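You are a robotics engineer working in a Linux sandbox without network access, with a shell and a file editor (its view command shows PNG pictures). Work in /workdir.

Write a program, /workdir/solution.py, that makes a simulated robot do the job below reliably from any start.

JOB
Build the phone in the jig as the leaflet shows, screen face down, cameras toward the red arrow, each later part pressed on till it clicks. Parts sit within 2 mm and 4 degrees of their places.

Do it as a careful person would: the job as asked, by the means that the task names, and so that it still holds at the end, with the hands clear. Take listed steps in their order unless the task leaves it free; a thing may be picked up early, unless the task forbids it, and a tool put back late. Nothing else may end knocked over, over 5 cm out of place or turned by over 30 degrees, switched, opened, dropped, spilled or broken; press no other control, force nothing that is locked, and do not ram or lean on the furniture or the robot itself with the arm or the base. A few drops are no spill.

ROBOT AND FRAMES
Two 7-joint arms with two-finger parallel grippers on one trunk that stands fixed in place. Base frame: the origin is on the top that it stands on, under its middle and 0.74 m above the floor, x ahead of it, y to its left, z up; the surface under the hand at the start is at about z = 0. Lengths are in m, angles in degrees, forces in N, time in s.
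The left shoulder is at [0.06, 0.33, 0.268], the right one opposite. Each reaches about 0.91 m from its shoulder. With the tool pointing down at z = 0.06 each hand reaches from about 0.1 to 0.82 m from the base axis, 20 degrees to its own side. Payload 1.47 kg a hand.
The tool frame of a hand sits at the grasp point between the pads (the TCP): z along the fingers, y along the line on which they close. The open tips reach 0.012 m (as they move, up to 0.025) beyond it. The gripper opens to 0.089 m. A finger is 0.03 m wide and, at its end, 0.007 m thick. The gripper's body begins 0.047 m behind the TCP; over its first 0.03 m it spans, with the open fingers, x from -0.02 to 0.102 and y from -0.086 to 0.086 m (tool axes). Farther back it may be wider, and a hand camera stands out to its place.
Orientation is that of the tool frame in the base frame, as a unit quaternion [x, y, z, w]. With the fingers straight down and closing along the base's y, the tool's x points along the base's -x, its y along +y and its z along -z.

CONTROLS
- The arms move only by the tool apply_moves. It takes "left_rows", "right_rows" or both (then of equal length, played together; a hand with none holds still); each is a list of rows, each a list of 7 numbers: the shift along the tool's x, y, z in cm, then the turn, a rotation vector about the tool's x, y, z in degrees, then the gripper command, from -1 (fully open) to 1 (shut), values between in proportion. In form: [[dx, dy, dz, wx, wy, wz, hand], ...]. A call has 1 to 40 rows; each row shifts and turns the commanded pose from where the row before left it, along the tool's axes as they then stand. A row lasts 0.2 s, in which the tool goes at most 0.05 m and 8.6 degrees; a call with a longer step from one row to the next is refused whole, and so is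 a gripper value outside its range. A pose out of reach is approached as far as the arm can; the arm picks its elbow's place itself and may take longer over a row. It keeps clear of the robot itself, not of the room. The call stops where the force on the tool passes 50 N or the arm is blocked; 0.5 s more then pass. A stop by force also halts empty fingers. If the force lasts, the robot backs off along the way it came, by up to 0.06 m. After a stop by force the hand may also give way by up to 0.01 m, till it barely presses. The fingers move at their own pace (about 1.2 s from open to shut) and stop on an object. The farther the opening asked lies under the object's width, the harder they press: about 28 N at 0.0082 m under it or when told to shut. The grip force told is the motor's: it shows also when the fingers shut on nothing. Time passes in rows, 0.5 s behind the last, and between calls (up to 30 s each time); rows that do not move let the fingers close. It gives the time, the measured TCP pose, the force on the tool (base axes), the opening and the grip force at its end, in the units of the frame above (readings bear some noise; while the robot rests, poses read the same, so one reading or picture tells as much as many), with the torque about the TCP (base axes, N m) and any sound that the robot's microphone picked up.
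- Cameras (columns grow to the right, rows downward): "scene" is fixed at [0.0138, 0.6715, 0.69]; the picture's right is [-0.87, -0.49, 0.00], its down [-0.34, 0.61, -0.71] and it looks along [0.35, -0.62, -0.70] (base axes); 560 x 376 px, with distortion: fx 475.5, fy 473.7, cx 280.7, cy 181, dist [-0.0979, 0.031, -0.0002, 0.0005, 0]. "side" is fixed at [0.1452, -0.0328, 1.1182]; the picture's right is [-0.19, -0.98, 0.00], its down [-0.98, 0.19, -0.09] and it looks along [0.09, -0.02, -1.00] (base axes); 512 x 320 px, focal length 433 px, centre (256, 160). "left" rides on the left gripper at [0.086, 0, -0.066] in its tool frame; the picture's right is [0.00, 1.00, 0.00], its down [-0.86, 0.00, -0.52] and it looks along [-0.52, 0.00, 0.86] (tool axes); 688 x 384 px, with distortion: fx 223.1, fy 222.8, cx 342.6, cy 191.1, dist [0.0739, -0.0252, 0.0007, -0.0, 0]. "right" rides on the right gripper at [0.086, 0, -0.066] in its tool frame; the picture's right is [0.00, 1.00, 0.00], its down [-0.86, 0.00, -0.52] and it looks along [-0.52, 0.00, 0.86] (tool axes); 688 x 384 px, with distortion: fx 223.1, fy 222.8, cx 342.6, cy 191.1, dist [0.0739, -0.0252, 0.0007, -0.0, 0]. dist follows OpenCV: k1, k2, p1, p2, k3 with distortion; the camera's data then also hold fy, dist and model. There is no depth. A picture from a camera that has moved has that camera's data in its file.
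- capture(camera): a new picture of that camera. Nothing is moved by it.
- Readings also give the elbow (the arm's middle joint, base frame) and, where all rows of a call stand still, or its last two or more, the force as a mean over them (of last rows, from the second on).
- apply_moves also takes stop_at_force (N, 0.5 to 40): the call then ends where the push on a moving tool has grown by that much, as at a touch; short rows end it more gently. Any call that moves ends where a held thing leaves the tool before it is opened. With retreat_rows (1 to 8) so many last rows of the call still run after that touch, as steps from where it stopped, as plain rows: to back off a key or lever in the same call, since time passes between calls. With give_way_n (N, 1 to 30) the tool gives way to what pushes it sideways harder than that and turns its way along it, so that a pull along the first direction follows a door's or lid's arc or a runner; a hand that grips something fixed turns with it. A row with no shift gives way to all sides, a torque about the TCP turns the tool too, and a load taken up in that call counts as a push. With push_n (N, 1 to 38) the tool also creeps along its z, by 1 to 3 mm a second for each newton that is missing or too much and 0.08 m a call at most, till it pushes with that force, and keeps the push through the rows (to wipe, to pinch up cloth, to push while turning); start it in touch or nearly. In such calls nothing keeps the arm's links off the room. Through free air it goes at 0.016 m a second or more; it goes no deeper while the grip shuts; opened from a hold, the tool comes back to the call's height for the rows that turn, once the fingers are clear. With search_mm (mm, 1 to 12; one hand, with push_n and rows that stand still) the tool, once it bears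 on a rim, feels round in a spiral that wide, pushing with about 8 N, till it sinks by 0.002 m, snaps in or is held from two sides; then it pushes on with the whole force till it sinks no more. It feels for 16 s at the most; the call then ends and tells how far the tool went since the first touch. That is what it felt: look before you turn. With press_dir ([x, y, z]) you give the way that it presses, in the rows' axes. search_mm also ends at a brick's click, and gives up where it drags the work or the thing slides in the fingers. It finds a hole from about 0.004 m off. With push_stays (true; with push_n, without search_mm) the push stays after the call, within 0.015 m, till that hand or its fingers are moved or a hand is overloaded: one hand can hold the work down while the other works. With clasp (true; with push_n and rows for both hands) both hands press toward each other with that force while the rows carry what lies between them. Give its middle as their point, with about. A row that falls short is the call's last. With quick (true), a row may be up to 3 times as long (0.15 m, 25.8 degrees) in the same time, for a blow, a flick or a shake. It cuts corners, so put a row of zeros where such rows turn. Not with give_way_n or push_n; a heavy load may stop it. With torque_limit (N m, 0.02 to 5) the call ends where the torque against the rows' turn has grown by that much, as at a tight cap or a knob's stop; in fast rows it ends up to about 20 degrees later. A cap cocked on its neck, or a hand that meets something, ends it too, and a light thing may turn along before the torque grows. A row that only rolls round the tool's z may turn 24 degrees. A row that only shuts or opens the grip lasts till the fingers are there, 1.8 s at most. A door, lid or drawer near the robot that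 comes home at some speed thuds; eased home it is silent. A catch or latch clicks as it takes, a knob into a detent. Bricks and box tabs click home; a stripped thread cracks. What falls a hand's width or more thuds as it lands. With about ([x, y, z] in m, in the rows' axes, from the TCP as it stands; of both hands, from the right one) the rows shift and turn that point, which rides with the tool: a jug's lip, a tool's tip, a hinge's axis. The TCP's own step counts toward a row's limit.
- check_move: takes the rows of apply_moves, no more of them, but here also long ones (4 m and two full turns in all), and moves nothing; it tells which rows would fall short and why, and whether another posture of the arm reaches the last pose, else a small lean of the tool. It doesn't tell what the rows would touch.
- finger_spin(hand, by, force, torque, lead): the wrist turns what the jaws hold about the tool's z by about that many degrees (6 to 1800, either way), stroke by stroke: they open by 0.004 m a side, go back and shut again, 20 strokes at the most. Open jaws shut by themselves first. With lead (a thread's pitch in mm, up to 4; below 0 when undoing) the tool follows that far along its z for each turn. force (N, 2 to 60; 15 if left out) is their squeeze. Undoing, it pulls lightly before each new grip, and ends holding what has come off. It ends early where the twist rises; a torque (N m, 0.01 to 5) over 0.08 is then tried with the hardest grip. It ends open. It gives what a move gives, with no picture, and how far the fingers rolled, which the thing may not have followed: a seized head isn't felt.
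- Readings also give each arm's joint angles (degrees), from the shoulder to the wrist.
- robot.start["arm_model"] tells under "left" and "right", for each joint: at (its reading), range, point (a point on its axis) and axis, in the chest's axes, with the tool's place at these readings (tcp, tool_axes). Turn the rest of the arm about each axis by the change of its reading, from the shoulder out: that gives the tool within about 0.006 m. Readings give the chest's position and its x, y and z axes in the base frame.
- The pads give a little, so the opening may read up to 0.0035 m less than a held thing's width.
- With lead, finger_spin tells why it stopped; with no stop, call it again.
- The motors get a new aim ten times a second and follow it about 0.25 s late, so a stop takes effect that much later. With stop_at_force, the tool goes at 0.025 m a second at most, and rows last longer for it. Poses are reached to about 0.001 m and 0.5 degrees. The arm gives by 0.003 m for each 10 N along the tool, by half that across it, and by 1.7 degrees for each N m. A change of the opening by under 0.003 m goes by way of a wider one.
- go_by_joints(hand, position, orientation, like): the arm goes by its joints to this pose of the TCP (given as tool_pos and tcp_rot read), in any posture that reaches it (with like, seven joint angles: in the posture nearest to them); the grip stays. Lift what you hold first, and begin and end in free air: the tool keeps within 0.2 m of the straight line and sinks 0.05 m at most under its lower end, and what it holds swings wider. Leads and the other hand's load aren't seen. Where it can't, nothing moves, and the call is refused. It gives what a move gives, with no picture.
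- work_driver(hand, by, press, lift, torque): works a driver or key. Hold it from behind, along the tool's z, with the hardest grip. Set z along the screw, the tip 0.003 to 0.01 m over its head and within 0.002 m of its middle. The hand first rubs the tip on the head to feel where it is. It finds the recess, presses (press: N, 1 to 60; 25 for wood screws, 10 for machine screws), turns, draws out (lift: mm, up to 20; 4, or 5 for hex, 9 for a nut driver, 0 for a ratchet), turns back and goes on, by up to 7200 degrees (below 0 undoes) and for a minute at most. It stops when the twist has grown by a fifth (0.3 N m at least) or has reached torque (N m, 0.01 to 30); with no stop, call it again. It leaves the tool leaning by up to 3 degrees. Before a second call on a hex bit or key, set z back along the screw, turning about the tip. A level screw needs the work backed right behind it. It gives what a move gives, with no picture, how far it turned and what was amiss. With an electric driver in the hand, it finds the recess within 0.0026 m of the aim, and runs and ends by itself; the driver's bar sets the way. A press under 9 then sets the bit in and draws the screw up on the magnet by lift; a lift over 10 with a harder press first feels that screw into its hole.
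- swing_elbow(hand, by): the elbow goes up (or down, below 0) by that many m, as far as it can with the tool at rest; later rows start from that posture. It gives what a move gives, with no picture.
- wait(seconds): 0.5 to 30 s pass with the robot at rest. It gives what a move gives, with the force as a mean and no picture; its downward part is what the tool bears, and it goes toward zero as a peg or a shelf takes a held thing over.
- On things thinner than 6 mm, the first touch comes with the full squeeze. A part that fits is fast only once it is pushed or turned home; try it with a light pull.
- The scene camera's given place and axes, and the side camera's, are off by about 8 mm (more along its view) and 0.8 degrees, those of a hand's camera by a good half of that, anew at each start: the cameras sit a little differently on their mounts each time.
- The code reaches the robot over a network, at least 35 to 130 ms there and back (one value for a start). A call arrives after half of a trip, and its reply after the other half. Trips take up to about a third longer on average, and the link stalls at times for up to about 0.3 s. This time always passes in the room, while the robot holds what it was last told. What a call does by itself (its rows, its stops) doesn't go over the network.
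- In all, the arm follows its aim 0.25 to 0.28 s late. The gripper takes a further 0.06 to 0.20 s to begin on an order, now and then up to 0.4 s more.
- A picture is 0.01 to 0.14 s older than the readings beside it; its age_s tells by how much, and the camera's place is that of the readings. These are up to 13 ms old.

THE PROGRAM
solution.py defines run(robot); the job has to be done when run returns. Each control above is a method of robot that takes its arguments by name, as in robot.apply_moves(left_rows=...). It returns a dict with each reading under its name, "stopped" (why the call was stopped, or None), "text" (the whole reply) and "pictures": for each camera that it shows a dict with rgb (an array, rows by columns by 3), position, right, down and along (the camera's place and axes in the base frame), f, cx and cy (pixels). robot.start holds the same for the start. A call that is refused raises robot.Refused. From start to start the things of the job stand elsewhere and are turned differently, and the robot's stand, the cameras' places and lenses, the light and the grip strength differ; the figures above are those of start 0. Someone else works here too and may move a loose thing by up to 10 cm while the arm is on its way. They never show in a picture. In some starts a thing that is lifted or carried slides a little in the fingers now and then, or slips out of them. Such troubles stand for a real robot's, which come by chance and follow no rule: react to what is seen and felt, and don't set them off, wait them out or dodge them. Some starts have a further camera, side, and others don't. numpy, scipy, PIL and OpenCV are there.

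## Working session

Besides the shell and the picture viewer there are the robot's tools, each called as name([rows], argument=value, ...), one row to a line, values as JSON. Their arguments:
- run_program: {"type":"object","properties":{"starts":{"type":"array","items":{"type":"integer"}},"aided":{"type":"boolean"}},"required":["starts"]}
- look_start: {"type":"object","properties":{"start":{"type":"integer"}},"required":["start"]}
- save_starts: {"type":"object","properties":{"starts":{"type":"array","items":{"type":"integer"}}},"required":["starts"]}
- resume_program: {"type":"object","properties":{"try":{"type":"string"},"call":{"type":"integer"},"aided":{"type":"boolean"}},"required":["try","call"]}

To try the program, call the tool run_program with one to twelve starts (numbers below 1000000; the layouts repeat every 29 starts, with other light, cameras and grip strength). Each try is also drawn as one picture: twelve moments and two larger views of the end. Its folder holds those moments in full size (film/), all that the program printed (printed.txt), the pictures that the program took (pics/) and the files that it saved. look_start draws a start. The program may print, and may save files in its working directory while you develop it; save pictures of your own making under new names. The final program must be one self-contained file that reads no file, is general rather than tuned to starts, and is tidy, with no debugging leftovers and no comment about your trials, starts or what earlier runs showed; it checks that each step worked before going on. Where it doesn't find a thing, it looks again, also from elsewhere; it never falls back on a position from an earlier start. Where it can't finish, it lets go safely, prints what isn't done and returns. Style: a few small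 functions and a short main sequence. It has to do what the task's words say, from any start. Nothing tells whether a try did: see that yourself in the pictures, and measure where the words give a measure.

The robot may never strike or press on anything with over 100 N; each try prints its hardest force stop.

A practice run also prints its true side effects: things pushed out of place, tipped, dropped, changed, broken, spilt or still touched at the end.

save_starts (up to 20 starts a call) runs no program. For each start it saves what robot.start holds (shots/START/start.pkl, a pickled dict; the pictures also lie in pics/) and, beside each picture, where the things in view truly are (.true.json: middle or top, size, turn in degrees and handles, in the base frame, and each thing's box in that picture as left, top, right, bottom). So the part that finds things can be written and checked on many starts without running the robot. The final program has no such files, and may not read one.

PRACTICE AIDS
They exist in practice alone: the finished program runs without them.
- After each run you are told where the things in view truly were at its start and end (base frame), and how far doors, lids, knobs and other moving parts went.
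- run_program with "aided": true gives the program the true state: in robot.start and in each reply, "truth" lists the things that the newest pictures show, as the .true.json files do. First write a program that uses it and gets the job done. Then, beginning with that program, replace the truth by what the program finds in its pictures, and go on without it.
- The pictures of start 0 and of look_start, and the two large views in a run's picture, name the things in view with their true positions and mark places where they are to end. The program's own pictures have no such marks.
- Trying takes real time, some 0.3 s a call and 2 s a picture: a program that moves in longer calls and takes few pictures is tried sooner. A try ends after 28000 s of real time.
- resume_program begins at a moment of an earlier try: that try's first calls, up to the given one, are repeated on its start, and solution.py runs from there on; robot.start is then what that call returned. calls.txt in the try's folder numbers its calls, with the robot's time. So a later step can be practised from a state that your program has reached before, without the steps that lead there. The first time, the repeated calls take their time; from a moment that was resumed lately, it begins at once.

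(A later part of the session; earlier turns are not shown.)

```bash
cd /workdir; cat src/a_geometry.py src/b_view.py
```

```text
"""Builds the phone of the leaflet in its jig.

Lengths are in mm and angles in degrees; poses are 4 x 4 matrices. Parts are found by matching
painted models to the pictures of the hand cameras, are held between the corners of the leaning
fingers and are set into their pockets by feel.
"""
import re
from contextlib import suppress
from dataclasses import dataclass, replace
from functools import lru_cache
from itertools import product
from operator import itemgetter

import cv2
import numpy as np
from numpy.linalg import inv, norm, solve
from scipy import fft, ndimage
from scipy.spatial.transform import Rotation

cv2.setNumThreads(1)
first = itemgetter(0)


class Trouble(Exception):
    """A step did not work."""


# ---------------------------------------------------------------- geometry

def twist(v):
    """The pose made of the shift v[:3] and the rotation vector v[3:] (radians)."""
    T = np.eye(4)
    T[:3, :3], T[:3, 3] = cv2.Rodrigues(np.array(v[3:], float))[0], v[:3]
    return T


def untwist(T):
    return np.r_[T[:3, 3], Rotation.from_matrix(T[:3, :3]).as_rotvec()]


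def turn(x=0, y=0, z=0):
    return twist(np.radians([0, 0, 0, x, y, z]))


def pose(x=0, y=0, z=0, yaw=0):
    return twist([x, y, z, 0, 0, np.radians(yaw)])


def apply(T, points):
    return np.asarray(points, float) @ T[:3, :3].T + T[:3, 3]


def raised(T, dz):
    return pose(z=dz) @ T


def moved_to(T, position):
    return pose(*(position - T[:3, 3])) @ T


def yaw_of(T):
    return np.degrees(np.arctan2(-T[0, 1], T[1, 1]))


def angle_between(A, B):
    return np.degrees(norm(untwist(inv(A) @ B)[3:]))


def distance(A, B):
    return norm(A[:3, 3] - B[:3, 3])


def wrap(angle):
    return (angle + 180) % 360 - 180


def unit(angle):
    return np.array([np.cos(np.radians(angle)), np.sin(np.radians(angle)), 0])


def hand(x, y, z, heading, lean=0):
    """The tool pointing down; a lean brings the camera over the fingertips."""
    return pose(x, y, z, heading) @ turn(y=180 + lean)


# ---------------------------------------------------------------- pictures

CAMERA = twist([86.4, 0, -66.3, *np.radians([-24.42, -24.40, 87.55])])


def blur(image, sigma):
    return cv2.GaussianBlur(image, (0, 0), sigma, borderType=cv2.BORDER_REPLICATE).reshape(image.shape)


def tip_depth(width):
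    """How far the fingertips reach beyond the tool's origin at this opening."""
    return np.sqrt(55 ** 2 - (width / 2 - 9) ** 2) - 29.8


class View:
    """A picture of a hand camera, with the pose of that hand."""

    def __init__(self, picture, arm):
        self.rgb, self.arm, self.width, self.tool = picture['rgb'], arm, arm.width, arm.T.copy()
        axes = Rotation.from_matrix(np.array([picture['right'], picture['down'], picture['along']]).T)
        self.tool[:3, :3] = axes.as_matrix() @ CAMERA[:3, :3].T  # read more finely than the tool's own axes
        self.focal = np.array([picture['f'], picture.get('fy', picture['f'])])
        self.centre = np.array([picture['cx'], picture['cy']])
        self.dist = np.array(picture.get('dist', np.zeros(5)), float)

    @property
    def T(self):
        return self.tool @ self.arm.mount

    def pixels(self, points):
        """Where points, given in the camera's frame, show."""
        x, y = (np.clip(points[..., i] / np.maximum(points[..., 2], 1), -1.9, 1.9) for i in (0, 1))
        r2, (k1, k2, p1, p2, k3) = np.minimum(x * x + y * y, 3.6), self.dist
        k = 1 + r2 * (k1 + r2 * (k2 + r2 * k3))
        u, v = x * k + 2 * p1 * x * y + p2 * (r2 + 2 * x * x), y * k + p1 * (r2 + 2 * y * y) + 2 * p2 * x * y
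        return np.stack([u, v], -1) * self.focal + self.centre

    def project(self, points):
        return self.pixels(apply(inv(self.T), points))

    def rays(self, pixels):
        matrix = np.vstack([np.c_[np.diag(self.focal), self.centre], [0, 0, 1]])
        flat = cv2.undistortPoints(np.array(pixels, float).reshape(-1, 1, 2), matrix, self.dist)[:, 0]
        return np.c_[flat, np.ones(len(flat))]

    def sight(self, point):
        return (self.T[:3, 3] - point) / norm(self.T[:3, 3] - point)

    @lru_cache(maxsize=6)
    def unhidden(self):
        """1 where the fingers are not in the way."""
        mask, gap = np.ones(self.rgb.shape[:2], np.float32), self.width / 2
        for side in (1, -1):
            for ys, zs in (((gap - 0.5, gap + 13), (-35, 0.5)), ((max(gap - 25, 0), gap + 30), (-70, -40))):
                corners = [(x, side * y, tip_depth(self.width) + z) for x, y, z in product((-16, 16), ys, zs)]
                hull = cv2.convexHull(self.pixels(apply(inv(self.arm.mount), corners)).round().astype(np.int32))
                cv2.fillConvexPoly(mask, hull, 0)
        return mask

    @lru_cache(maxsize=4)
    def light(self):
        """What white looks like at each pixel: the camera's cast times the brightness round about."""
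        small = [cv2.resize(np.float32(image), None, fx=1 / 8, fy=1 / 8, interpolation=cv2.INTER_AREA)
                 for image in ((self.rgb / self.arm.cast).max(2) * self.unhidden(), self.unhidden())]
        level = blur(small[0], 4.5) / (blur(small[1], 4.5) + 1e-6) + 1
        return cv2.resize(level, self.rgb.shape[1::-1])[..., None] * np.float32(self.arm.cast)

    @lru_cache(maxsize=6)
    def relit(self, grain):
        """The picture in per cent of the light round about, with no detail finer than the grain."""
        return blur(self.rgb / self.light() * 100, max(0.3, 0.45 * grain * self.focal[0] / self.T[2, 3]))

    def sample(self, points, grain):
        """The colours at a grid of points, and which of them are in sight."""
        pixels = np.float32(self.project(points))
        return (cv2.remap(self.relit(grain), pixels, None, cv2.INTER_LINEAR),
                cv2.erode(cv2.remap(self.unhidden(), pixels, None, cv2.INTER_NEAREST), np.ones((5, 5))))

    def sees_table(self, points):
        """Which points stand before the blue table, and so in free air."""
        r, g, b = cv2.split(cv2.blur(self.rgb, (3, 3)).astype(np.float32))
        blue = cv2.morphologyEx(np.uint8((b > 1.4 * r + 10) & (b > g)), cv2.MORPH_OPEN, np.ones((7, 7)))
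        u, v = np.round(self.project(points)).astype(int).T
        return np.pad(blue, 1)[np.clip(v + 1, 0, blue.shape[0] + 1), np.clip(u + 1, 0, blue.shape[1] + 1)] > 0


# ---------------------------------------------------------------- painted models

def box(x, y, length, width, bottom, top, colour, radius=0):
    """An upright prism: its outline, two levels and a colour. With no height it is a printed patch."""
    angles = np.linspace(0, 90, 5) if radius else [0]
    outline = [(np.array([x + sx * (length / 2 - radius), y + sy * (width / 2 - radius)]) + radius * unit(90 * k + a)[:2])
               for k, (sx, sy) in enumerate([(1, 1), (-1, 1), (-1, -1), (1, -1)]) for a in angles]
    return np.array(outline), bottom, top, colour


def disc(x, y, diameter, bottom, top, colour):
    return box(x, y, diameter, diameter, bottom, top, colour, diameter / 2)


def prism_faces(outline, bottom, top):
    """Corners and outward normal of each face."""
    low, high = (np.c_[outline, np.full(len(outline), z)] for z in (bottom, top))
    yield high, np.array([0, 0, 1.])
    if top > bottom:
        yield low, np.array([0, 0, -1.])
        for a, b in zip(range(len(low)), np.roll(range(len(low)), -1)):
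            if norm(low[b] - low[a]) > 0.01:
                yield np.array([low[a], low[b], high[b], high[a]]), np.cross(low[b] - low[a], [0, 0, 1]) / norm(low[b] - low[a])


class Model:
    """Prisms, listed from the bottom up. Faces of one colour that look the same way share a shade;
    shade 0 is the background, which also shows through patches without colour."""

    def __init__(self, *prisms):
        self.shades, faces = [None], []
        for k, (outline, bottom, top, colour) in enumerate(prisms):
            for corners, normal in prism_faces(outline, bottom, top):
                axis = np.argmax(np.abs(normal))
                shade = colour and (colour, axis, normal[axis] > 0)
                self.shades += [shade] * (shade not in self.shades)
                rim = np.vstack([np.linspace(a, b, int(norm(b - a) / 15) + 1, endpoint=False)
                                 for a, b in zip(corners, np.roll(corners, -1, 0))])
                faces.append((rim, normal, normal @ corners[0], self.shades.index(shade), k))
        rims, *rest = zip(*faces)
        self.points, self.ends = np.vstack(rims), np.cumsum([0] + [len(rim) for rim in rims])
        self.normals, self.offsets, self.shade, self.owner = map(np.array, rest)
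        self.spans = np.array([[*outline.min(0), bottom, *outline.max(0), top] for outline, bottom, top, _ in prisms])
        self.size = np.ptp(self.points, axis=0)
        self.middle = self.points.min(0) + self.size / 2

    def buries(self, points):
        """How deep each point lies under the top of the model."""
        over = ((points[:, None, :2] > self.spans[:, :2]) & (points[:, None, :2] < self.spans[:, 3:5])).all(2)
        return np.maximum(over * (self.spans[:, 5] - points[:, 2:]), 0).max(1)

    def paint(self, pixels, eye, shape):
        """The number of the face, counted from 1, that each pixel shows."""
        low, high = self.spans[:, :3], self.spans[:, 3:]
        level = low[:, 2] if eye[2] > 0 else -high[:, 2]
        nearness = np.where(high[:, 2] > low[:, 2], -norm((np.clip(eye, low, high) - eye)[:, :2], axis=1), -1e5)
        order = np.lexsort((np.abs(self.normals[:, 2]), self.owner, nearness[self.owner], level[self.owner]))
        image, pixels = np.zeros(shape, np.uint16), np.round(pixels * 16).astype(np.int32)
        for k in order[(self.normals @ eye > self.offsets)[order]]:
            cv2.fillPoly(image, [pixels[self.ends[k]:self.ends[k + 1]]], int(k) + 1, cv2.LINE_8, 4)
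        return image


class Patch:
    """The piece of a picture round a model, to be compared with a painting of that model."""
    FINE = 4

    def __init__(self, model, view, T, coarse=1, soft=0.5):
        self.model, self.view, self.soft = model, view, soft
        pixels, frame = view.project(apply(T, model.points)), np.array(view.rgb.shape[1::-1])
        self.step = step = int(coarse * np.ceil(np.sqrt(np.prod(np.ptp(pixels, axis=0)) + 1) / 220))
        self.corner = np.clip(pixels.min(0) - 8 * step, 0, frame - 5 * step).astype(int)
        (left, top), (w, h) = self.corner, np.clip((np.minimum(pixels.max(0) + 8 * step, frame) - self.corner) // step, 4, None).astype(int)
        crop = lambda image: cv2.resize(np.float32(image[top:top + h * step, left:left + w * step]), (w, h), interpolation=cv2.INTER_AREA)
        self.image = blur(crop(view.rgb), soft)
        self.usable = cv2.erode(crop(view.unhidden()), np.ones((3, 3))) > 0.99
        self.cells = np.arange(h * self.FINE)[:, None] // self.FINE * w + np.arange(w * self.FINE) // self.FINE
        self.rays = view.rays(np.dstack(np.meshgrid(range(w), range(h))) * step + self.corner + (step - 1) / 2).reshape(h, w, 3)

    def cover(self, C):
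        """The share that each shade has of each pixel; C is the model's pose in the camera's frame."""
        model, count = self.model, len(self.model.shades)
        pixels = (self.view.pixels(apply(C, model.points)) - self.corner + 0.5) * self.FINE / self.step - 0.5
        self.faces = model.paint(pixels, inv(C)[:3, 3], self.cells.shape)
        cover = np.bincount((self.cells * count + np.r_[0, model.shade][self.faces]).ravel(), minlength=self.usable.size * count)
        cover = cover.reshape(*self.usable.shape, count).astype(np.float32) / self.FINE ** 2
        return blur(cover, np.hypot(self.view.arm.blur / self.step, self.soft))

    def smooth(self, image, weight, sigma):
        weight = np.float32(weight)[..., None]
        return blur(image * weight, sigma) / (blur(weight, sigma) + 1e-9)

    def detail(self, image):
        return image - self.smooth(image, self.usable, 3)

    def compare(self, C):
        """Chooses the colours that suit the picture best, and finds what the painting leaves unexplained."""
        cover = self.cover(C)
        outside, self.shares = cover[..., :1], cover[..., 1:]
        ground = self.smooth(self.image, (outside[..., 0] > 0.97) * self.usable + 1e-4, 2.5)
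        own, details = self.image - outside * ground, self.detail(self.shares)
        self.edges = (blur(np.abs(details).sum(2), 1) > 0.04) & self.usable
        a, b, flat = details[self.edges], self.detail(own)[self.edges], self.shares[self.usable]
        self.weights, anchor = np.ones(len(a), np.float32), 0.01 * np.eye(a.shape[1])
        for _ in range(2):
            self.colours = np.float32(solve(a.T * self.weights @ a + 0.01 * flat.T @ flat + anchor,
                                            a.T * self.weights @ b + 0.01 * flat.T @ own[self.usable] + anchor.sum(1)[:, None] * self.image.mean((0, 1))))
            self.errors = b - a @ self.colours
            squares = (self.errors ** 2).sum(1)
            self.weights = 1 / (1 + squares / (6 * np.median(np.r_[squares, 0]) + 20))
        self.painting = self.detail(self.shares @ self.colours + outside * ground)
        self.contrast = self.painting[self.edges] + self.errors
        self.variance = 10 * np.mean(np.r_[self.weights * squares, 10])

    def slopes(self, C):
        """How the painting changes with a small twist of the model in its own frame."""
        model, back = self.model, inv(C)
        eye, ways, faces = back[:3, 3], self.rays @ back[:3, :3].T, self.faces[2::self.FINE, 2::self.FINE].astype(int) - 1
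        depth = (model.offsets[faces] - model.normals[faces] @ eye) / np.minimum((model.normals[faces] * ways).sum(2), -1e-3)
        farthest = apply(C, model.points)[:, 2].max()
        depth = cv2.erode(np.where(faces < 0, farthest, np.minimum(depth, farthest)), np.ones((3, 3)))
        depth = np.where(depth < farthest, depth, cv2.erode(depth, np.ones((7, 7))))[self.edges, None]
        points, rays, slopes = eye + ways[self.edges] * depth, self.rays[self.edges], 0
        for axis in (0, 1):
            flow = (C[axis, :3] - rays[:, axis, None] * C[2, :3]) * self.view.focal[axis] / self.step / np.maximum(depth, 10)
            gradient = cv2.Sobel(self.painting, -1, 1 - axis, axis, ksize=1)[self.edges] / 2
            slopes = slopes - gradient[:, :, None] * np.c_[flow, np.cross(points, flow)][:, None]
        return slopes

    def equations(self, T):
        C = inv(self.view.T) @ T
        self.compare(C)
        slopes = self.slopes(C)
        weighted = (slopes * self.weights[:, None, None]).reshape(-1, 6).T / self.variance
        return weighted @ slopes.reshape(-1, 6), weighted @ self.errors.ravel()


def adjoint(T):
    return np.block([[T[:3, :3], np.cross(T[:3, 3], T[:3, :3], axis=0)], [np.zeros((3, 3)), T[:3, :3]]])


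def fit(model, views, T, spread, stages=((1, 1.2, 4), (1, 0.5, 4)), mount_spread=None):
    """The pose near T at which the model explains the pictures best; spread tells how far it may be off
    along and about its own axes. With mount_spread the camera's place on the hand is fitted as well."""
    arm, guess, nominal = views[0].arm, T, views[0].arm.mount
    stiffness = 1 / (np.r_[spread, mount_spread or [1e-4] * 6] * np.tile(np.repeat([1, np.pi / 180], 3), 2)) ** 2
    for coarse, soft, rounds in stages:
        patches = [Patch(model, view, T, coarse, soft) for view in views]
        for _ in range(rounds):
            H, g = np.diag(stiffness), -stiffness * np.r_[untwist(inv(guess) @ T), untwist(inv(nominal) @ arm.mount)]
            for patch in patches:
                own, pull = patch.equations(T)
                link = np.hstack([np.eye(6), -adjoint(inv(T) @ patch.view.T)])
                H, g = H + link.T @ own @ link, g + link.T @ pull
            change = solve(H, g)
            T = T @ twist(change[:6])
            if mount_spread:
                arm.mount = arm.mount @ twist(change[6:])
    return T, patches
```

```bash
cd /workdir; cat src/c_parts.py src/c_search.py
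```

```text
# ---------------------------------------------------------------- the parts

CORNERS = list(product((1, -1), (1, -1)))
JIG_MODEL = Model(box(0, 0, 175.4, 95.5, 0, 5.9, 'slate', 6), (np.array([(-70.5, 0), (-85.1, 11), (-85.1, -11)]), 5.9, 5.9, 'red'),
            box(0, 0, 133.1, 67.4, 5.9, 14, 'cream'), *[disc(a * 77.8, b * 37.8, 5.8, 5.9, 7, 'silver') for a, b in CORNERS],
            *[box(a * 64.2, b * 23.3, 3.9, 19.8, 14, 18.3, 'cream stop') for a, b in CORNERS],
            *[box(a * 56.3, b * 31.3, 19.8, 3.9, 14, 18.3, 'cream stop') for a, b in CORNERS])


def rim(x, y, length, width, bottom, top, colour):
    """The four walls round a pocket."""
    return ([box(x + a * (length / 2 + 0.7), y, 0.7, width + 2.1, bottom, top, colour) for a in (1, -1)]
            + [box(x, y + a * (width / 2 + 0.7), length + 0.7, 0.7, bottom, top, colour) for a in (1, -1)])


def brackets(x, length):
    """The four corners round a bay of the chassis."""
    return [wall for a, b in CORNERS for wall in (box(x + a * (length / 2 + 0.7), b * 21.5, 0.7, 7, 1.2, 2.8, 'black'),
                                                  box(x + a * (length / 2 - 2.5), b * 24.7, 7, 0.7, 1.2, 2.8, 'black'))]


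def plated(length, width, height, colour, *patches, radius=0):
    """A block with patches (x, y, length, width, colour) printed on top."""
    return [box(0, 0, length, width, 0, height, colour, radius), *[box(*patch[:4], height, height, patch[4]) for patch in patches]]


def cover(length, height, leg, *patches):
    return [*[box(0, side * 25.8, leg, 1.2, 0, height - 1.3, 'navy leg') for side in (1, -1)],
            box(0, 0, length, 52.9, height - 1.3, height, 'navy', 4), *[box(*patch[:4], height, height, patch[4]) for patch in patches]]


CHASSIS_POCKETS = [(-52.9, 16.5, 10, 8), (-53, 0, 8, 13), (-52.9, -16.5, 8, 8),
                   (48.2, 17.3, 18, 13), (48.8, 0, 20, 15), (48.2, -17, 9.6, 9.6)]
BOARD_POCKETS = [(-7.5, 14.9, 13, 13), (8.4, 14.9, 11, 11), (0, -1.7, 27.4, 13.2), (0, -16.5, 22, 11)]
MODELS = {
    'jig': JIG_MODEL,
    'touch screen': Model(*plated(124, 58, 2.6, 'orange', (-14.9, 0, 74, 43.9, 'dark'), (47.1, 0, 26, 18, 'yellow'),
                                  (43.8, 0, 8, 12, 'dark'), radius=7.2), disc(-52.8, -16.5, 6, 2.6, 2.6, 'dark')),
    'phone chassis': Model(*plated(120.8, 54.8, 1.2, 'grey', *[(*pocket, 'steel') for pocket in CHASSIS_POCKETS],
                                   (-29.2, 0, 32, 48, 'steel'), (12.7, 0, 46, 48, 'steel bay'), radius=6),
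                           *[wall for pocket in CHASSIS_POCKETS for wall in rim(*pocket, 1.2, 2.8, 'black')],
                           *brackets(-29.2, 32), *brackets(12.7, 46)),
    'selfie camera': Model(*plated(7.8, 7.8, 4.6, 'orange', (0, 0, 3.8, 3.8, 'dark'))),
    'earpiece': Model(*plated(7.5, 12.5, 4.1, 'silver', (0, 0, 3.8, 9.6, 'dark'))),
    'headphone socket': Model(*plated(9.9, 7.9, 4.9, 'white', (3.1, 0, 2.8, 5.7, 'orange'))),
    'port board': Model(*plated(19.7, 15, 1.5, 'green'), box(5.5, 0, 7.8, 8.2, 1.5, 4.1, 'silver'), box(-5.4, 0, 3.7, 9.7, 1.5, 3.1, 'black')),
    'vibration motor': Model(disc(0, 0, 9.4, 0, 4, 'gold')),
    'loudspeaker': Model(*plated(17.6, 12.5, 4.5, 'black', (0, 0, 13, 8.5, 'silver'))),
    'mainboard': Model(*plated(31.7, 47.8, 2.5, 'green', *[(*pocket, 'moss') for pocket in BOARD_POCKETS],
                               *[(x, y, 0.63 * length, 0.63 * width, 'dark') for x, y, length, width in BOARD_POCKETS]),
                       *[wall for pocket in BOARD_POCKETS for wall in rim(*pocket, 2.5, 3.9, 'silver')]),
    'zoom camera': Model(*plated(10.8, 10.8, 4, 'blue'), disc(0, 0, 7, 4, 4.9, 'lens')),
    'wide camera': Model(*plated(12.7, 12.7, 4.1, 'silver'), disc(0, 0, 9.7, 4.1, 4.9, 'lens')),
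    'card reader': Model(*plated(21.6, 10.7, 3.1, 'black', (5, 0, 8.7, 8.3, 'gold'), (-5, 0, 8.7, 8.3, 'gold'))),
    'chip shield': Model(*plated(27.1, 13, 3.1, 'silver', *[(x, y, 1, 1, 'dark') for x in (-9, -3, 3, 9) for y in (-3, 3)], radius=1)),
    'pouch battery': Model(*plated(45.5, 47.7, 5.3, 'dark', (-19.9, 0, 5.7, 47.7, 'yellow'))),
    'speaker cover': Model(*cover(21, 6.3, 14, (0, 0, 10, 30, 'silver'))),
    'board cover': Model(*cover(45.9, 7, 36, (6.1, 15, 29.1, 14.4, 'window'), (-2, -10, 30, 20, 'silver'))),
    'back shell': Model(*plated(123.5, 57.6, 10.7, 'jade', (-29.2, 14.9, 30.5, 16, 'window'), radius=7.2)),
    'camera bezel': Model(*plated(34.7, 19.7, 3, 'black', radius=3.6), *[disc(x, 0, 11, 3, 3.7, 'silver') for x in (-8, 8)],
                          *[disc(x, 0, 9.3, 3.7, 3.7, 'lens') for x in (-8, 8)]),
}

COLOURS = {  # per cent of the brightness round about
    'black': (30, 30, 30), 'dark': (47, 46, 44), 'lens': (28, 29, 31), 'slate': (42, 45, 48), 'steel': (78, 80, 79),
    'steel bay': (100, 101, 98), 'grey': (119, 121, 116), 'silver': (112, 114, 110), 'white': (137, 135, 123),
    'cream': (106, 104, 92), 'cream stop': (106, 104, 92), 'red': (95, 36, 34), 'orange': (125, 85, 52),
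    'yellow': (188, 150, 70), 'gold': (115, 98, 47), 'green': (50, 79, 58), 'moss': (50, 70, 54), 'jade': (52, 102, 89),
    'blue': (27, 51, 89), 'navy': (38, 45, 69), 'navy leg': (38, 45, 69)}
UPRIGHT, UPSIDE_DOWN, ON_SIDE, ON_END = (0, 0), (180, 0), (0, 90), (90, 0)


@dataclass(eq=False)
class Part:
    name: str
    seat: tuple  # where the middle of its underside goes, in the jig's frame
    symmetry: int  # how many turns about its z look alike
    across: int  # 0 if the fingers close along the jig's y as it goes in, 90 if along x
    grip: tuple  # where the finger corners hold it
    waist: float = 0  # its width there, if that is not its whole width

    def __post_init__(self):
        self.model = MODELS[self.name]
        self.length = self.model.size.max()
        self.grain = 1 if self.length < 19 else 1.6 if self.length < 60 else 2.4 if self.length < 150 else 4
        self.softness = 1.2 if self.length > 30 else 0.5  # large parts glint
        self.attitudes = [UPRIGHT]
        if self.length < 18:
            self.attitudes += [ON_SIDE] + [UPSIDE_DOWN] * (self.symmetry <= 4) + [ON_END] * (self.symmetry < 4)


PARTS = [  # in the order of the leaflet
    Part('touch screen', (0, 0, 14), 1, 0, (0, 0, 0.4)),
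    Part('phone chassis', (0, 0, 16.6), 1, 0, (0, 0, -0.9)),
    Part('selfie camera', (-52.9, -16.5, 17.8), 4, 90, (0, 0, 2)),
    Part('earpiece', (-53, 0, 17.8), 2, 90, (0, 0, 1.8)),
    Part('headphone socket', (-52.9, 16.5, 17.8), 1, 90, (0, 0, 2)),
    Part('port board', (48.8, 0, 17.8), 1, 0, (5, 0, 2), waist=8.2),
    Part('vibration motor', (48.2, -17, 17.8), 12, 90, (0, 0, 1.7)),
    Part('loudspeaker', (48.2, 17.3, 17.8), 2, 90, (0, 0, 2)),
    Part('mainboard', (-29.2, 0, 17.8), 1, 0, (0, 0, 0.4)),
    Part('zoom camera', (-20.8, 14.9, 20.3), 4, 0, (0, 0, 2)),
    Part('wide camera', (-36.7, 14.9, 20.3), 4, 0, (0, 0, 2)),
    Part('card reader', (-29.2, -16.5, 20.3), 2, 0, (0, 0, 1.4)),
    Part('chip shield', (-29.2, -1.7, 20.3), 2, 90, (0, 0, 1.45)),
    Part('pouch battery', (12.7, 0, 17.8), 1, 0, (0, 0, 1.5)),
    Part('speaker cover', (48.5, 0, 17.8), 2, 0, (0, 0, 2)),
    Part('board cover', (-35.4, 0, 17.8), 1, 0, (0, 0, 2)),
    Part('back shell', (0, 0, 16.6), 1, 0, (0, 0, 4)),
    Part('camera bezel', (-29.2, 14.9, 27.3), 2, 0, (0, 0, 0.7)),
]
SCREEN, JIG = PARTS[0], Part('jig', (0, 0, 0), 1, 0, ())

# ---------------------------------------------------------------- finding things in pictures

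def tones(colours):
    """Brightness and two hues, each in units of how much it varies with the light."""
    axes = np.float32([[1 / 3, 1 / 3, 1 / 3], [0.7, 0, -0.7], [-0.4, 0.8, -0.4]]) / np.float32([[0.4], [0.14], [0.1]])
    return np.log(np.maximum(np.float32(colours), 0) + 10) @ axes.T


def edge_field(image):
    """The directions of the edges, as doubled angles, weak edges counting nearly like strong ones."""
    gx, gy = (cv2.Sobel(np.log(np.maximum(image, 0) + 25), -1, 1 - axis, axis) / 8 for axis in (0, 1))
    field = np.stack([(gx * gx - gy * gy).sum(2), (2 * gx * gy).sum(2)])
    strength = np.hypot(*field)
    return field / (0.5 * strength + blur(strength, 1.5) + 0.002)


def plane(frame, shape, grain):
    """A grid of points round the frame's origin."""
    rows, columns = np.indices(shape)
    return apply(frame, np.stack([columns - shape[1] / 2, rows - shape[0] / 2, 0 * rows], -1) * grain)


def roughness(views, points):
    """How strong an edge most of the pictures show at each point of a grid of about 1 mm."""
    strengths = []
    for view in views:
        image, seen = view.sample(points, 1)
        slopes = [cv2.Sobel(np.log(image + 25), -1, 1 - axis, axis) / 8 for axis in (0, 1)]
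        strengths.append(np.ma.masked_array(norm(np.dstack(slopes), axis=2), seen == 0))
    return np.ma.median(np.ma.stack(strengths), axis=0).filled(0)


class Sheet:
    """What pictures show of the level plane round a frame, ready to be matched with templates."""

    def __init__(self, views, frame, size, grain):
        self.frame, self.grain = frame, grain
        self.shape = tuple(fft.next_fast_len(int(side / grain), real=True) for side in size[::-1])
        points, layers = plane(frame, self.shape, grain), 0
        for view in views:
            image, seen = view.sample(points, grain)
            tone = tones(image).transpose(2, 0, 1)
            layers = layers + seen * np.concatenate([edge_field(image), tone, [(tone ** 2).sum(0), seen]]) / len(views)
        self.spectra = fft.rfft2(layers)

    def pose_at(self, row, column, yaw):
        return self.frame @ pose((column - self.shape[1] / 2) * self.grain, (row - self.shape[0] / 2) * self.grain, 0, yaw)


@lru_cache(maxsize=100)
def template(model, attitude, yaw, grain):
    """The model seen from above, as weights for the layers of a sheet."""
    T = pose(yaw=yaw) @ resting(model, attitude)
    points = apply(T, model.points)[:, :2] / grain
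    half = int(np.abs(points).max()) + 4
    faces = model.paint((points + half + 0.5) * 4 - 0.5, T[2, :3] * 1e5, (8 * half + 4,) * 2)
    paints = [COLOURS.get(shade and shade[0]) for shade in model.shades]
    table = np.float32([(*paint, 1) if paint else (90, 40, 150, 0) for paint in paints])[np.r_[0, model.shade]]
    image = blur(cv2.resize(table[faces], (2 * half + 1,) * 2, interpolation=cv2.INTER_AREA), 0.7)
    edges, weight, tone = edge_field(image[..., :3]), image[..., 3] ** 8, tones(image[..., :3]).transpose(2, 0, 1)
    weight = weight / weight.sum()
    return np.concatenate([edges / (edges ** 2).sum(), -2 * tone * weight, [weight, weight * (tone ** 2).sum(0)]]), half


def resting(model, attitude):
    """The pose of the model, tipped by these angles, with the middle of its top at the origin."""
    points = apply(turn(*attitude), model.points)
    return pose(*-(points.min(0) + points.max(0))[:2] / 2, -points[:, 2].max()) @ turn(*attitude)


def match(part, sheets, count):
    """The likeliest poses of the part with its top in one of the sheets."""
    model, shape, grain, found = part.model, sheets[0].shape, sheets[0].grain, []
    for attitude in part.attitudes:
        span = 180 if 90 in attitude else 360 / part.symmetry
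        yaws = np.linspace(0, span, int(np.radians(span) * norm(model.size[:2]) / (5 * grain)) + 1, endpoint=False)
        best, best_yaw = np.zeros((2, len(sheets), *shape), np.float32)
        for yaw in yaws:
            layers, half = template(model, attitude, yaw, grain)
            spectra = fft.fft(fft.rfft(layers[:, ::-1, ::-1], shape[1]), shape[0], axis=1)
            for sheet, scores, angles in zip(sheets, best, best_yaw):
                products = sheet.spectra * spectra
                edges, tint = fft.irfft2([products[:2].sum(0), products[2:].sum(0)], shape)
                score = np.roll(edges / (1 + np.maximum(tint, 0) / 5), (-half, -half), (0, 1))
                angles[score > scores] = yaw
                np.maximum(scores, score, out=scores)
        for sheet, scores, angles in zip(sheets, best, best_yaw):
            peaks = np.argwhere((scores == cv2.dilate(scores, np.ones((9, 9)))) & (scores > 0.1))
            for row, column in peaks[np.argsort(-scores[tuple(peaks.T)])[:count]]:
                T = sheet.pose_at(row, column, angles[row, column]) @ resting(model, attitude)
                found.append(Sighting(part, T, scores[row, column] * (1 if attitude == UPRIGHT else 0.72)))
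    return likeliest(found)


def likeness(T, patch):
    """The share of the picture's edges that the painting explains, lessened for wrong colours."""
    light = patch.view.light()[tuple((patch.corner + np.array(patch.usable.shape[::-1]) * patch.step // 2)[::-1])]
    areas, wrong = [1e-6], [np.full(3, 9)]
    for (name, axis, outward), colour, share in zip(patch.model.shades[1:], patch.colours, patch.shares[patch.usable].T):
        if name in COLOURS and T[2, axis] * (2 * outward - 1) > 0.6:
            areas.append(norm(share))
            wrong.append(tones(100 * colour / light) - tones(COLOURS[name]))
    tint = np.average(np.minimum(np.square(wrong).sum(1), 20), weights=areas)
    return (1 - (np.sum(patch.errors ** 2) + 1) / (np.sum(patch.contrast ** 2) + 1)) / (1 + tint / 20)


def levelled(T):
    """The pose turned by the least angle that makes one of its axes vertical, and that angle."""
    axis = T[:3, np.argmax(np.abs(T[2, :3]))]
    tilt = np.cross(axis * np.sign(axis[2]), [0, 0, 1])
    angle = np.arcsin(min(norm(tilt), 1))
    return moved_to(twist([0, 0, 0, *tilt / (norm(tilt) + 1e-9) * angle]) @ T, T[:3, 3]), np.degrees(angle)


@dataclass
class Sighting:
    part: Part
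    T: np.ndarray
    score: float
    views: list = ()

    @property
    def centre(self):
        return apply(self.T, self.part.model.middle)

    @property
    def outline(self):
        return apply(self.T, self.part.model.points)

    @property
    def upright(self):
        return self.T[2, 2] > 0.71

    def turned(self, about, x=0, y=0, z=0):
        return Sighting(self.part, pose(*about) @ turn(x, y, z) @ pose(*-about) @ self.T, self.score)

    def apart(self, other):
        return norm((self.centre - other.centre)[:2])


def likeliest(sightings):
    return sorted(sightings, key=lambda found: -found.score)


def refined(guess, views):
    """Fits the part to the pictures. A part that seems to lean only a little lies flat."""
    part, large = guess.part, guess.part.length > 30
    T, patches = fit(part.model, views, guess.T, [4, 4, 4, 15, 15, 10], ((3, 1.5, 6) if large else (1, 1.2, 5), (1, part.softness, 4)))
    if levelled(T)[1] < 150 / part.length:
        T = levelled(T)[0]
        T, patches = fit(part.model, views, T, [2, 2, 2, *5 * np.abs(T[2, :3]) + 0.01], ((1, part.softness, 3),))
    return Sighting(part, T, np.mean([likeness(T, patch) for patch in patches]) * np.sqrt(guess.score * (1 + large)), views)


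def examine(part, views, point):
    """The pose near the point in which the part best suits pictures taken from several sides."""
    grain, side = 0.6 * part.grain, norm(part.model.size[:2]) + 30
    heights = np.arange(3, max(30, point[2] + 10), 2.5 * grain)
    guesses = match(part, [Sheet(views, pose(*point[:2], z), (side, side), grain) for z in heights], 1)
    if not guesses:
        return Sighting(part, pose(*point), 0, views)
    starts = []
    for guess in guesses:
        if guess.score > 0.6 * guesses[0].score and all(guess.T[2, :3] @ other.T[2, :3] < 0.5 for other in starts):
            starts.append(guess)
    starts += [guess.turned(guess.centre, z=180) for guess in starts if abs(guess.T[2, 2]) < 0.5 or part.symmetry == 1 and part.length < 50]
    best = likeliest(refined(guess, views) for guess in starts)[0]
    if best.score < 0.5:
        flat = next((guess for guess in guesses if guess.upright), guesses[0])
        leaning = [flat.turned(flat.centre + [0, 0, 2], *min(30, 1000 / part.length) * unit(way)) for way in range(0, 360, 60)]
        best = likeliest([best] + [refined(guess, views) for guess in leaning if guess.score > 0.2])[0]
    return best
```

```bash
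cd /workdir; cat dev.py rec.py build.py smoke.py off.py part.sh; ls runs | tail -30; df -h . | tail -1
```

```text
import main,rec,time,os,pickle,re,json,traceback,numpy as np
def fmt(a):
    if isinstance(a,(float,np.floating)): return '%.2f'%a
    if isinstance(a,np.ndarray): return '['+' '.join('%.1f'%v for v in a.ravel())+']'
    if isinstance(a,(list,tuple)): return '['+' '.join(fmt(v) for v in a)+']'
    return str(a)[:140]
def run(robot):
    cfg=json.load(open('/workdir/cfg.json')); robot=rec.Rec(robot); log=open('log.txt','w')
    def note(*a,truth=None):
        t=robot.truth.get(truth); e=' T%s y%s t%s z%s'%(np.round(np.array(t['centre'])*1000).astype(int),t['yaw'],t['tilt'],np.round(np.array(t['foot_top_z'])*1000).astype(int)) if t else ''
        print('%d/%d'%(robot.count,robot.n.get('capture',0)),' '.join(fmt(v) for v in a)+e,file=log,flush=True)
    main.note=note; start=int(os.getcwd().split('start')[-1])
    def save(b,name):
        for a in b.arms: a.robot=None
        r=b.arms[0].room; g=r.gaps; r.gaps=np.minimum(g,255).astype(np.uint8)
        pickle.dump(b,open('state_%s.pkl'%name,'wb')); r.gaps=g
        for a in b.arms: a.robot=robot
        note('== saved',name,'cpu %.0f'%time.process_time())
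    try:
        if robot.start['time']>0:
            b=pickle.load(open('/workdir/runs/'+cfg['state'],'rb')); b.arms[0].room.gaps=b.arms[0].room.gaps.astype(np.float32); P={p.name:p for p in main.PARTS}
            b.spots={P[p.name]:[main.Sighting(P[p.name],x.T,x.score) for x in s] for p,s in b.spots.items()}; b.built=[P[p.name] for p in b.built]
            for a in b.arms: a.robot=robot; a.read(robot.start)
        elif cfg.get('bare'): b=main.Bench(robot)
        elif cfg.get('fast'):
            b=main.Bench(robot); main.find_jig(b)
            for a in b.arms[::-1]: main.calibrate(b,a)
            T=pickle.load(open('/workdir/truths.pkl','rb'))[start%29]; b.free=np.full(main.MAP.shape[:2],200.)
            for p in main.PARTS:
                t=T.get(p.name); b.spots[p]=[main.Sighting(p,main.pose(t['centre'][0]*1000,t['centre'][1]*1000,t['foot_top_z'][0]*1000,t['yaw']),.6)] if t else []
            save(b,'0')
        else:
            b=main.Bench(robot); main.prepare(b); save(b,'0')
        if cfg.get('exp'):
            g=dict(vars(main)); g.update(main=main,start=start,bench=b,robot=robot,note=note,cfg=cfg,P={p.name:p for p in main.PARTS}); exec(open('/workdir/'+cfg['exp']).read(),g); log.flush(); robot.report(); return
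        for i,p in enumerate(main.PARTS[:cfg.get('upto',18)]):
            if p in b.built: continue
            try: main.install(b,p); note('== built',p.name,'cpu %.0f'%time.process_time(),'t',robot.last['time'])
            except main.Trouble as e:
                note('GAVE UP',e); print('GAVE UP',e); main.recover(b); b.sounds+=['snap']*max(0,b.slack())
                if i<2: break
        for a in b.arms: a.park()
    except Exception:
        note('FAILED'); traceback.print_exc(file=log); print(traceback.format_exc()[-200:])
    log.flush(); robot.report(); import resource; print('MB',resource.getrusage(0).ru_maxrss//1000)
import pickle,time,numpy as np,cv2
def pack(r):
    r=dict(r)
    if r.get('pictures'): r['pictures']={k:{**p,'rgb':cv2.imencode('.png',p['rgb'])[1]} for k,p in r['pictures'].items()}
    return r
def unpack(r):
    if isinstance(r,dict) and r.get('pictures'): r={**r,'pictures':{k:{**p,'rgb':cv2.imdecode(p['rgb'],1)} for k,p in r['pictures'].items()}}
    return r
class Rec:
    def __init__(s,robot):
        s.r=robot; s.start=robot.start; s.Refused=robot.Refused; s.f=open('rec.pkl','wb'); pickle.dump(('start',{},pack(robot.start)),s.f); s.n={}; s.t={}; s.last=robot.start; s.truth={}; s.count=0
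    def __getattr__(s,name):
        def f(**k):
            t=time.time(); r=getattr(s.r,name)(**k); s.n[name]=s.n.get(name,0)+1; s.t[name]=s.t.get(name,0)+time.time()-t
            pickle.dump((name,k,pack(r)),s.f); s.f.flush(); s.count+=1
            if 'left_tool_pos' in r: s.last=r
            if name=='check_move': s.check=r
            for t in r.get('truth',[]) or []: s.truth[t['name']]=t
            return r
        return f
    def report(s): print({k:(s.n[k],round(s.t[k])) for k in s.n},'cpu %.0f'%time.process_time(),'robot time',s.last.get('time'))
def load(path):
    out=[]; f=open(path,'rb')
    while True:
        try: out.append(pickle.load(f))
        except (EOFError,pickle.UnpicklingError): return out
import glob
src=''.join(open(f).read() for f in sorted(glob.glob('/workdir/src/[a-z]_*.py')))
open('/workdir/main.py','w').write(src+'\n\ndef note(*a,**k): pass\n')
"""runs the handling code against a kinematic stand-in, to catch plain programming errors"""
import rec,main,dev,pickle,random,sys,numpy as np,traceback,collections
from main import *
R=rec.load('runs/026_start55/rec.pkl'); pic=rec.unpack([r for n,k,r in R if n=='capture'][-1])['pictures']; pic=list(pic.values())[0]
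TR=pickle.load(open('truths.pkl','rb'))[26]
class Fake:
    class Refused(Exception): pass
    def __init__(s):
        s.start=R[0][2]; s.T={h:Arm(s,h,None,[]).T for h in BASES}; s.w={h:88. for h in BASES}; s.q={h:0 for h in BASES}
    def reply(s,text='',stopped=None):
        r={'text':text,'stopped':stopped,'time':0}
        for h,T in s.T.items():
            r.update({h+'_tool_pos':T[:3,3]/1000,h+'_tcp_rot':Rotation.from_matrix(T[:3,:3]).as_quat(),h+'_grip_width':s.w[h]/1000,h+'_gripper_force':s.q[h],h+'_joint angles':[random.uniform(-90,90)]*7,h+'_force':[0,0,0],h+'_torque':[0,0,0]})
        return r
    def apply_moves(s,left_rows=None,right_rows=None,**o):
        h='left' if left_rows else 'right'; rows=left_rows or right_rows; assert 0<len(rows)<=40
        for r in rows:
            assert norm(r[:3])<=5 and norm(r[3:6])<=8.6,r
            s.T[h]=s.T[h]@twist(np.r_[np.array(r[:3])*10,np.radians(r[3:6])]); w=(1-r[6])*44.4
        if abs(w-getattr(s,h,0))>.01:
            shut=8<getattr(s,h,0)-w<17 and random.random()<.93; s.w[h]=w+4*shut; s.q[h]=15*shut; setattr(s,h,w)
        return s.reply('heard: '+random.choice(['snap']*6+['pop']) if 'push_n' in o and random.random()<.5 else '','x' if 'stop_at_force' in o and random.random()<.3 else None)
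    def check_move(s,**k): assert all(len(v)<=40 for v in k.values()); return {'text':'fall short' if random.random()<.15 else 'ok'}
    def go_by_joints(s,hand,position,orientation,like): s.T[hand]=twist(np.r_[np.array(position)*1000,Rotation.from_quat(orientation).as_rotvec()]); return s.reply()
    def wait(s,**k): return s.reply()
    def capture(s,camera):
        C=s.T[camera]@CAMERA; return {'text':'','pictures':{camera:{**pic,'right':C[:3,0],'down':C[:3,1],'along':C[:3,2]}}}
N=collections.Counter()
def note(*a,truth=None): N[a[0]]+=1; [dev.fmt(v) for v in a]; a[0]=='TROUBLE' and N.update([str(a[1])])
main.note=note; random.seed(int(sys.argv[1]) if sys.argv[1:] else 0)
main.likeness=lambda *a:random.uniform(.05,.9); realfit=main.fit
main.fit=lambda m,v,T,s,*a,**k:(T,realfit(m,v,T,s,((2,1,1),))[1])
def examine(part,views,point):
    T=pose(*point[:2],0,random.uniform(0,360))
    if part.length<18 and random.random()<.3: T=raised(T,5)@turn(*random.choice(part.attitudes))
    return Sighting(part,T,random.uniform(.3,.9),views)
main.examine=examine
def prepare(b):
    for a in b.arms: a.jig=pose(313,30,0,-90); a.room=b.arms[0].room
    b.free=np.full(MAP.shape[:2],200.); b.free[0]=0
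    for p in PARTS: t=TR.get(p.name,TR['mainboard']); b.spots[p]=[Sighting(p,pose(t['centre'][0]*1000,t['centre'][1]*1000,0,t['yaw']),.6)]
    try: main.clear_jig(b)
    except Trouble as e: print(e)
main.prepare=prepare; main.survey=lambda b:None
inst=main.install
def install(b,p):
    try: inst(b,p)
    except Trouble as e: N['gave up']+=1; b.sounds+=['snap']*max(0,b.slack())
    b.sounds+=['pop']*max(0,-b.slack())
    if p is PARTS[-1]: b.sounds+=['pop']*9; main.fasten(b,b.arms[0])
main.install=install
main.run(Fake()); print(dict(N))
import rec,sys,numpy as np,devlib,cv2,glob,json,pickle,time
from main import *
np.set_printoptions(suppress=True,linewidth=220,precision=2)
class Fake:
    def __init__(s,start): s.start=start
def replay(run):
    R=rec.load(f'/workdir/runs/{run}/rec.pkl'); fk=Fake(R[0][2]); arms={h:Arm(fk,h,None,[]) for h in ('left','right')}; V=[]; truth={}
    for i,(n,k,r) in enumerate(R):
        if isinstance(r,dict) and 'left_tool_pos' in r:
            for a in arms.values(): a.read(r)
        if isinstance(r,dict):
            for t in r.get('truth',[]) or []: truth={**truth,t['name']:t}
        if n=='capture':
            v=View(rec.unpack(r)['pictures'][k['camera']],arms[k['camera']]); v.call=i; v.truth=truth; v.tag=k.get('tag'); V.append(v)
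    return arms,V,R
def top(v,x0,y0,nx,ny,mm,z=0):
    X,Y=np.meshgrid(x0+np.arange(nx)*mm,y0+np.arange(ny)[::-1]*mm); uv=v.project(np.stack([X,Y,X*0+z],-1)).astype(np.float32)
    return cv2.remap(v.rgb,uv[...,0],uv[...,1],cv2.INTER_CUBIC)
def crop(v,P,r,size=110):
    d=P-v.T[:3,3]; D=np.linalg.norm(d); d/=D; x=v.T[:3,0]-d*(v.T[:3,0]@d); x/=np.linalg.norm(x); y=np.cross(d,x)
    g=np.linspace(-r,r,size); Q=P+g[None,:,None]*x+g[:,None,None]*y
    uv=v.project(Q).astype(np.float32); return cv2.remap(v.rgb,uv[...,0],uv[...,1],cv2.INTER_CUBIC)
def tagged(run):
    arms,V,R=replay(run); tags=pickle.load(open(f'/workdir/runs/{run}/tags.pkl','rb'))
    for v,t in zip(V,tags): v.tag=t
    return arms,V
def calibrated(run):
    arms,V=tagged(run)
    for h,(T,X,b) in pickle.load(open(f'/workdir/runs/{run}/cal.pkl','rb')).items(): arms[h].jig,arms[h].mount,arms[h].blur=T,X,b
    for a in arms.values():
        ps=[Patch(JIG.model,v,a.jig,2) for v in V if v.tag=='jig' and v.arm is a]; [p.compare(inv(p.view.T)@a.jig) for p in ps]
        c=np.median([p.colours[JIG.model.shades.index(('cream',2,True))-1] for p in ps],0); c=c/[1,.98,.87]; a.cast=c/c.mean()
    return arms,V
def overlay(p,scale=3):
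    im=np.zeros_like(p.image); im[p.edges]=p.errors
    return cv2.resize(np.hstack([p.image,p.shares@p.colours,128+3*im]).clip(0,255).astype(np.uint8),None,fx=scale,fy=scale,interpolation=cv2.INTER_NEAREST)
def tpose(t):
    T=pose(*(np.array(t['centre'][:2])*1000),t['foot_top_z'][0]*1000,t['yaw']); return T
def rect(v,T,half,res,z):
    xs=(np.arange(int(2*half[0]*res))+.5)/res-half[0]; ys=half[1]-(np.arange(int(2*half[1]*res))+.5)/res
    X,Y=np.meshgrid(xs,ys); uv=v.project(apply(T,np.stack([X,Y,X*0+z],-1))).astype(np.float32)
    return devlib.ticks(cv2.remap(v.rgb,uv[...,0],uv[...,1],cv2.INTER_CUBIC),half,res)
def from_state(run,state='0'):
    arms,V,R=replay(run); b=pickle.load(open(f'/workdir/runs/{run}/state_{state}.pkl','rb'))
    for a in b.arms:
        o=arms[a.side]; o.jig,o.mount,o.blur,o.cast=a.jig,a.mount,a.blur,a.cast
    return arms,{v.call:v for v in V},R,b
PN={p.name:p for p in PARTS}
def grid(ims,w=1500):
    rows=[[]]
    for im in ims:
        if rows[-1] and sum(i.shape[1]+4 for i in rows[-1])+im.shape[1]>w: rows.append([])
        rows[-1].append(im)
    out=[]
    for r in rows:
        h=max(i.shape[0] for i in r); x=np.hstack([np.pad(i,((0,h-i.shape[0]+4),(0,4),(0,0))) for i in r]); out.append(np.pad(x,((0,0),(0,max(0,w+8-x.shape[1])),(0,0)))[:,:w+8])
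    return np.vstack(out)
def save(im,name): cv2.imwrite('/workdir/v/'+name,im[...,::-1])
def load(run,upto):
    f=open(f'/workdir/runs/{run}/rec.pkl','rb'); b=pickle.load(open(f'/workdir/runs/{run}/state_0.pkl','rb')); V={}; arms={a.side:a for a in b.arms}; truth={}
    b.arms[0].room.gaps=b.arms[0].room.gaps.astype(np.float32)
    for i in range(upto+1):
        try: n,k,r=pickle.load(f)
        except Exception: break
        if 'left_tool_pos' in r:
            for a in b.arms: a.read(r)
        for t in r.get('truth',[]) or []: truth={**truth,t['name']:t}
        if n=='capture': V[i]=View(rec.unpack(r)['pictures'][k['camera']],arms[k['camera']]); V[i].truth=truth
    b.spots={PN[p.name]:[Sighting(PN[p.name],x.T,x.score) for x in s] for p,s in b.spots.items()}
    return b,V
#!/bin/bash
# part.sh run name lines
awk -v n="$2" 'index($0,"examined " n){p=1} p{print} /== built|GAVE/{if(p && index($0,n)) exit}' runs/$1/log.txt | grep -v -E 'straight|^[0-9/]* press [35] ' | head -$3 | sed 's/stopped in row.*//; s/examined/ex/' | cut -c1-135
024_start3
024_start4
024_start9
025_start0
025_start1
025_start3
025_start4
025_start6
026_start29
026_start30
026_start31
026_start32
026_start35
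026_start36
026_start41
026_start43
026_start47
026_start53
026_start55
027_start29
027_start30
027_start31
027_start32
027_start35
027_start36
027_start41
027_start43
027_start47
027_start53
027_start55
/dev/vda        252G  6.3G   75G   8% /
```

```bash
cd /workdir; export OMP_NUM_THREADS=1 OPENBLAS_NUM_THREADS=1; grep -n -E '== built|GAVE|TROUBLE|survey' runs/027_start29/log.txt | cut -c1-120 | head -70; grep -n -i -E 'force|robot itself' runs/027_start29/calls.txt | head -5 | cut -c1-250; head -3 runs/027_start29/calls.txt | cut -c1-300
```

```text
13:130/34 survey 18 2
26:181/44 == built touch screen cpu 135 t 352.90
35:207/48 == built phone chassis cpu 144 t 395.30
51:304/65 == built selfie camera cpu 159 t 560.00
79:493/81 == built earpiece cpu 183 t 885.90
87:528/85 == built headphone socket cpu 188 t 936.20
95:555/89 == built port board cpu 192 t 977.30
106:622/101 == built vibration motor cpu 206 t 1090.10
113:655/105 == built loudspeaker cpu 212 t 1134.40
121:686/109 == built mainboard cpu 218 t 1179.50
152:821/136 TROUBLE the fingers met something
175:966/176 survey 19 0
196:1059/199 TROUBLE the zoom camera was not found
226:1219/237 survey 16 5
247:1347/260 TROUBLE the zoom camera was not found
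276:1518/302 survey 19 8
298:1619/324 TROUBLE the zoom camera was not found
322:1776/364 survey 19 0
337:1855/383 TROUBLE the zoom camera was not found
358:2006/422 survey 19 4
379:2101/443 TROUBLE the zoom camera was not found
405:2265/483 survey 19 0
425:2360/503 TROUBLE the zoom camera was not found
450:2526/542 survey 18 10
470:2697/564 TROUBLE the zoom camera was not found
471:2699/564 GAVE UP the zoom camera could not be handled
493:2818/568 == built wide camera cpu 896 t 5615.90
501:2900/572 == built card reader cpu 900 t 5690.70
545:3096/576 GAVE UP a latch came open as the chip shield went in
553:3326/580 == built pouch battery cpu 916 t 6208.90
566:3481/587 == built speaker cover cpu 928 t 6343.70
576:4555/617 survey 18 8
592:4993/632 TROUBLE the board cover was not found
1 1.9 s apply_moves
2 3.3 s go_by_joints
3 3.4 s check_move
```

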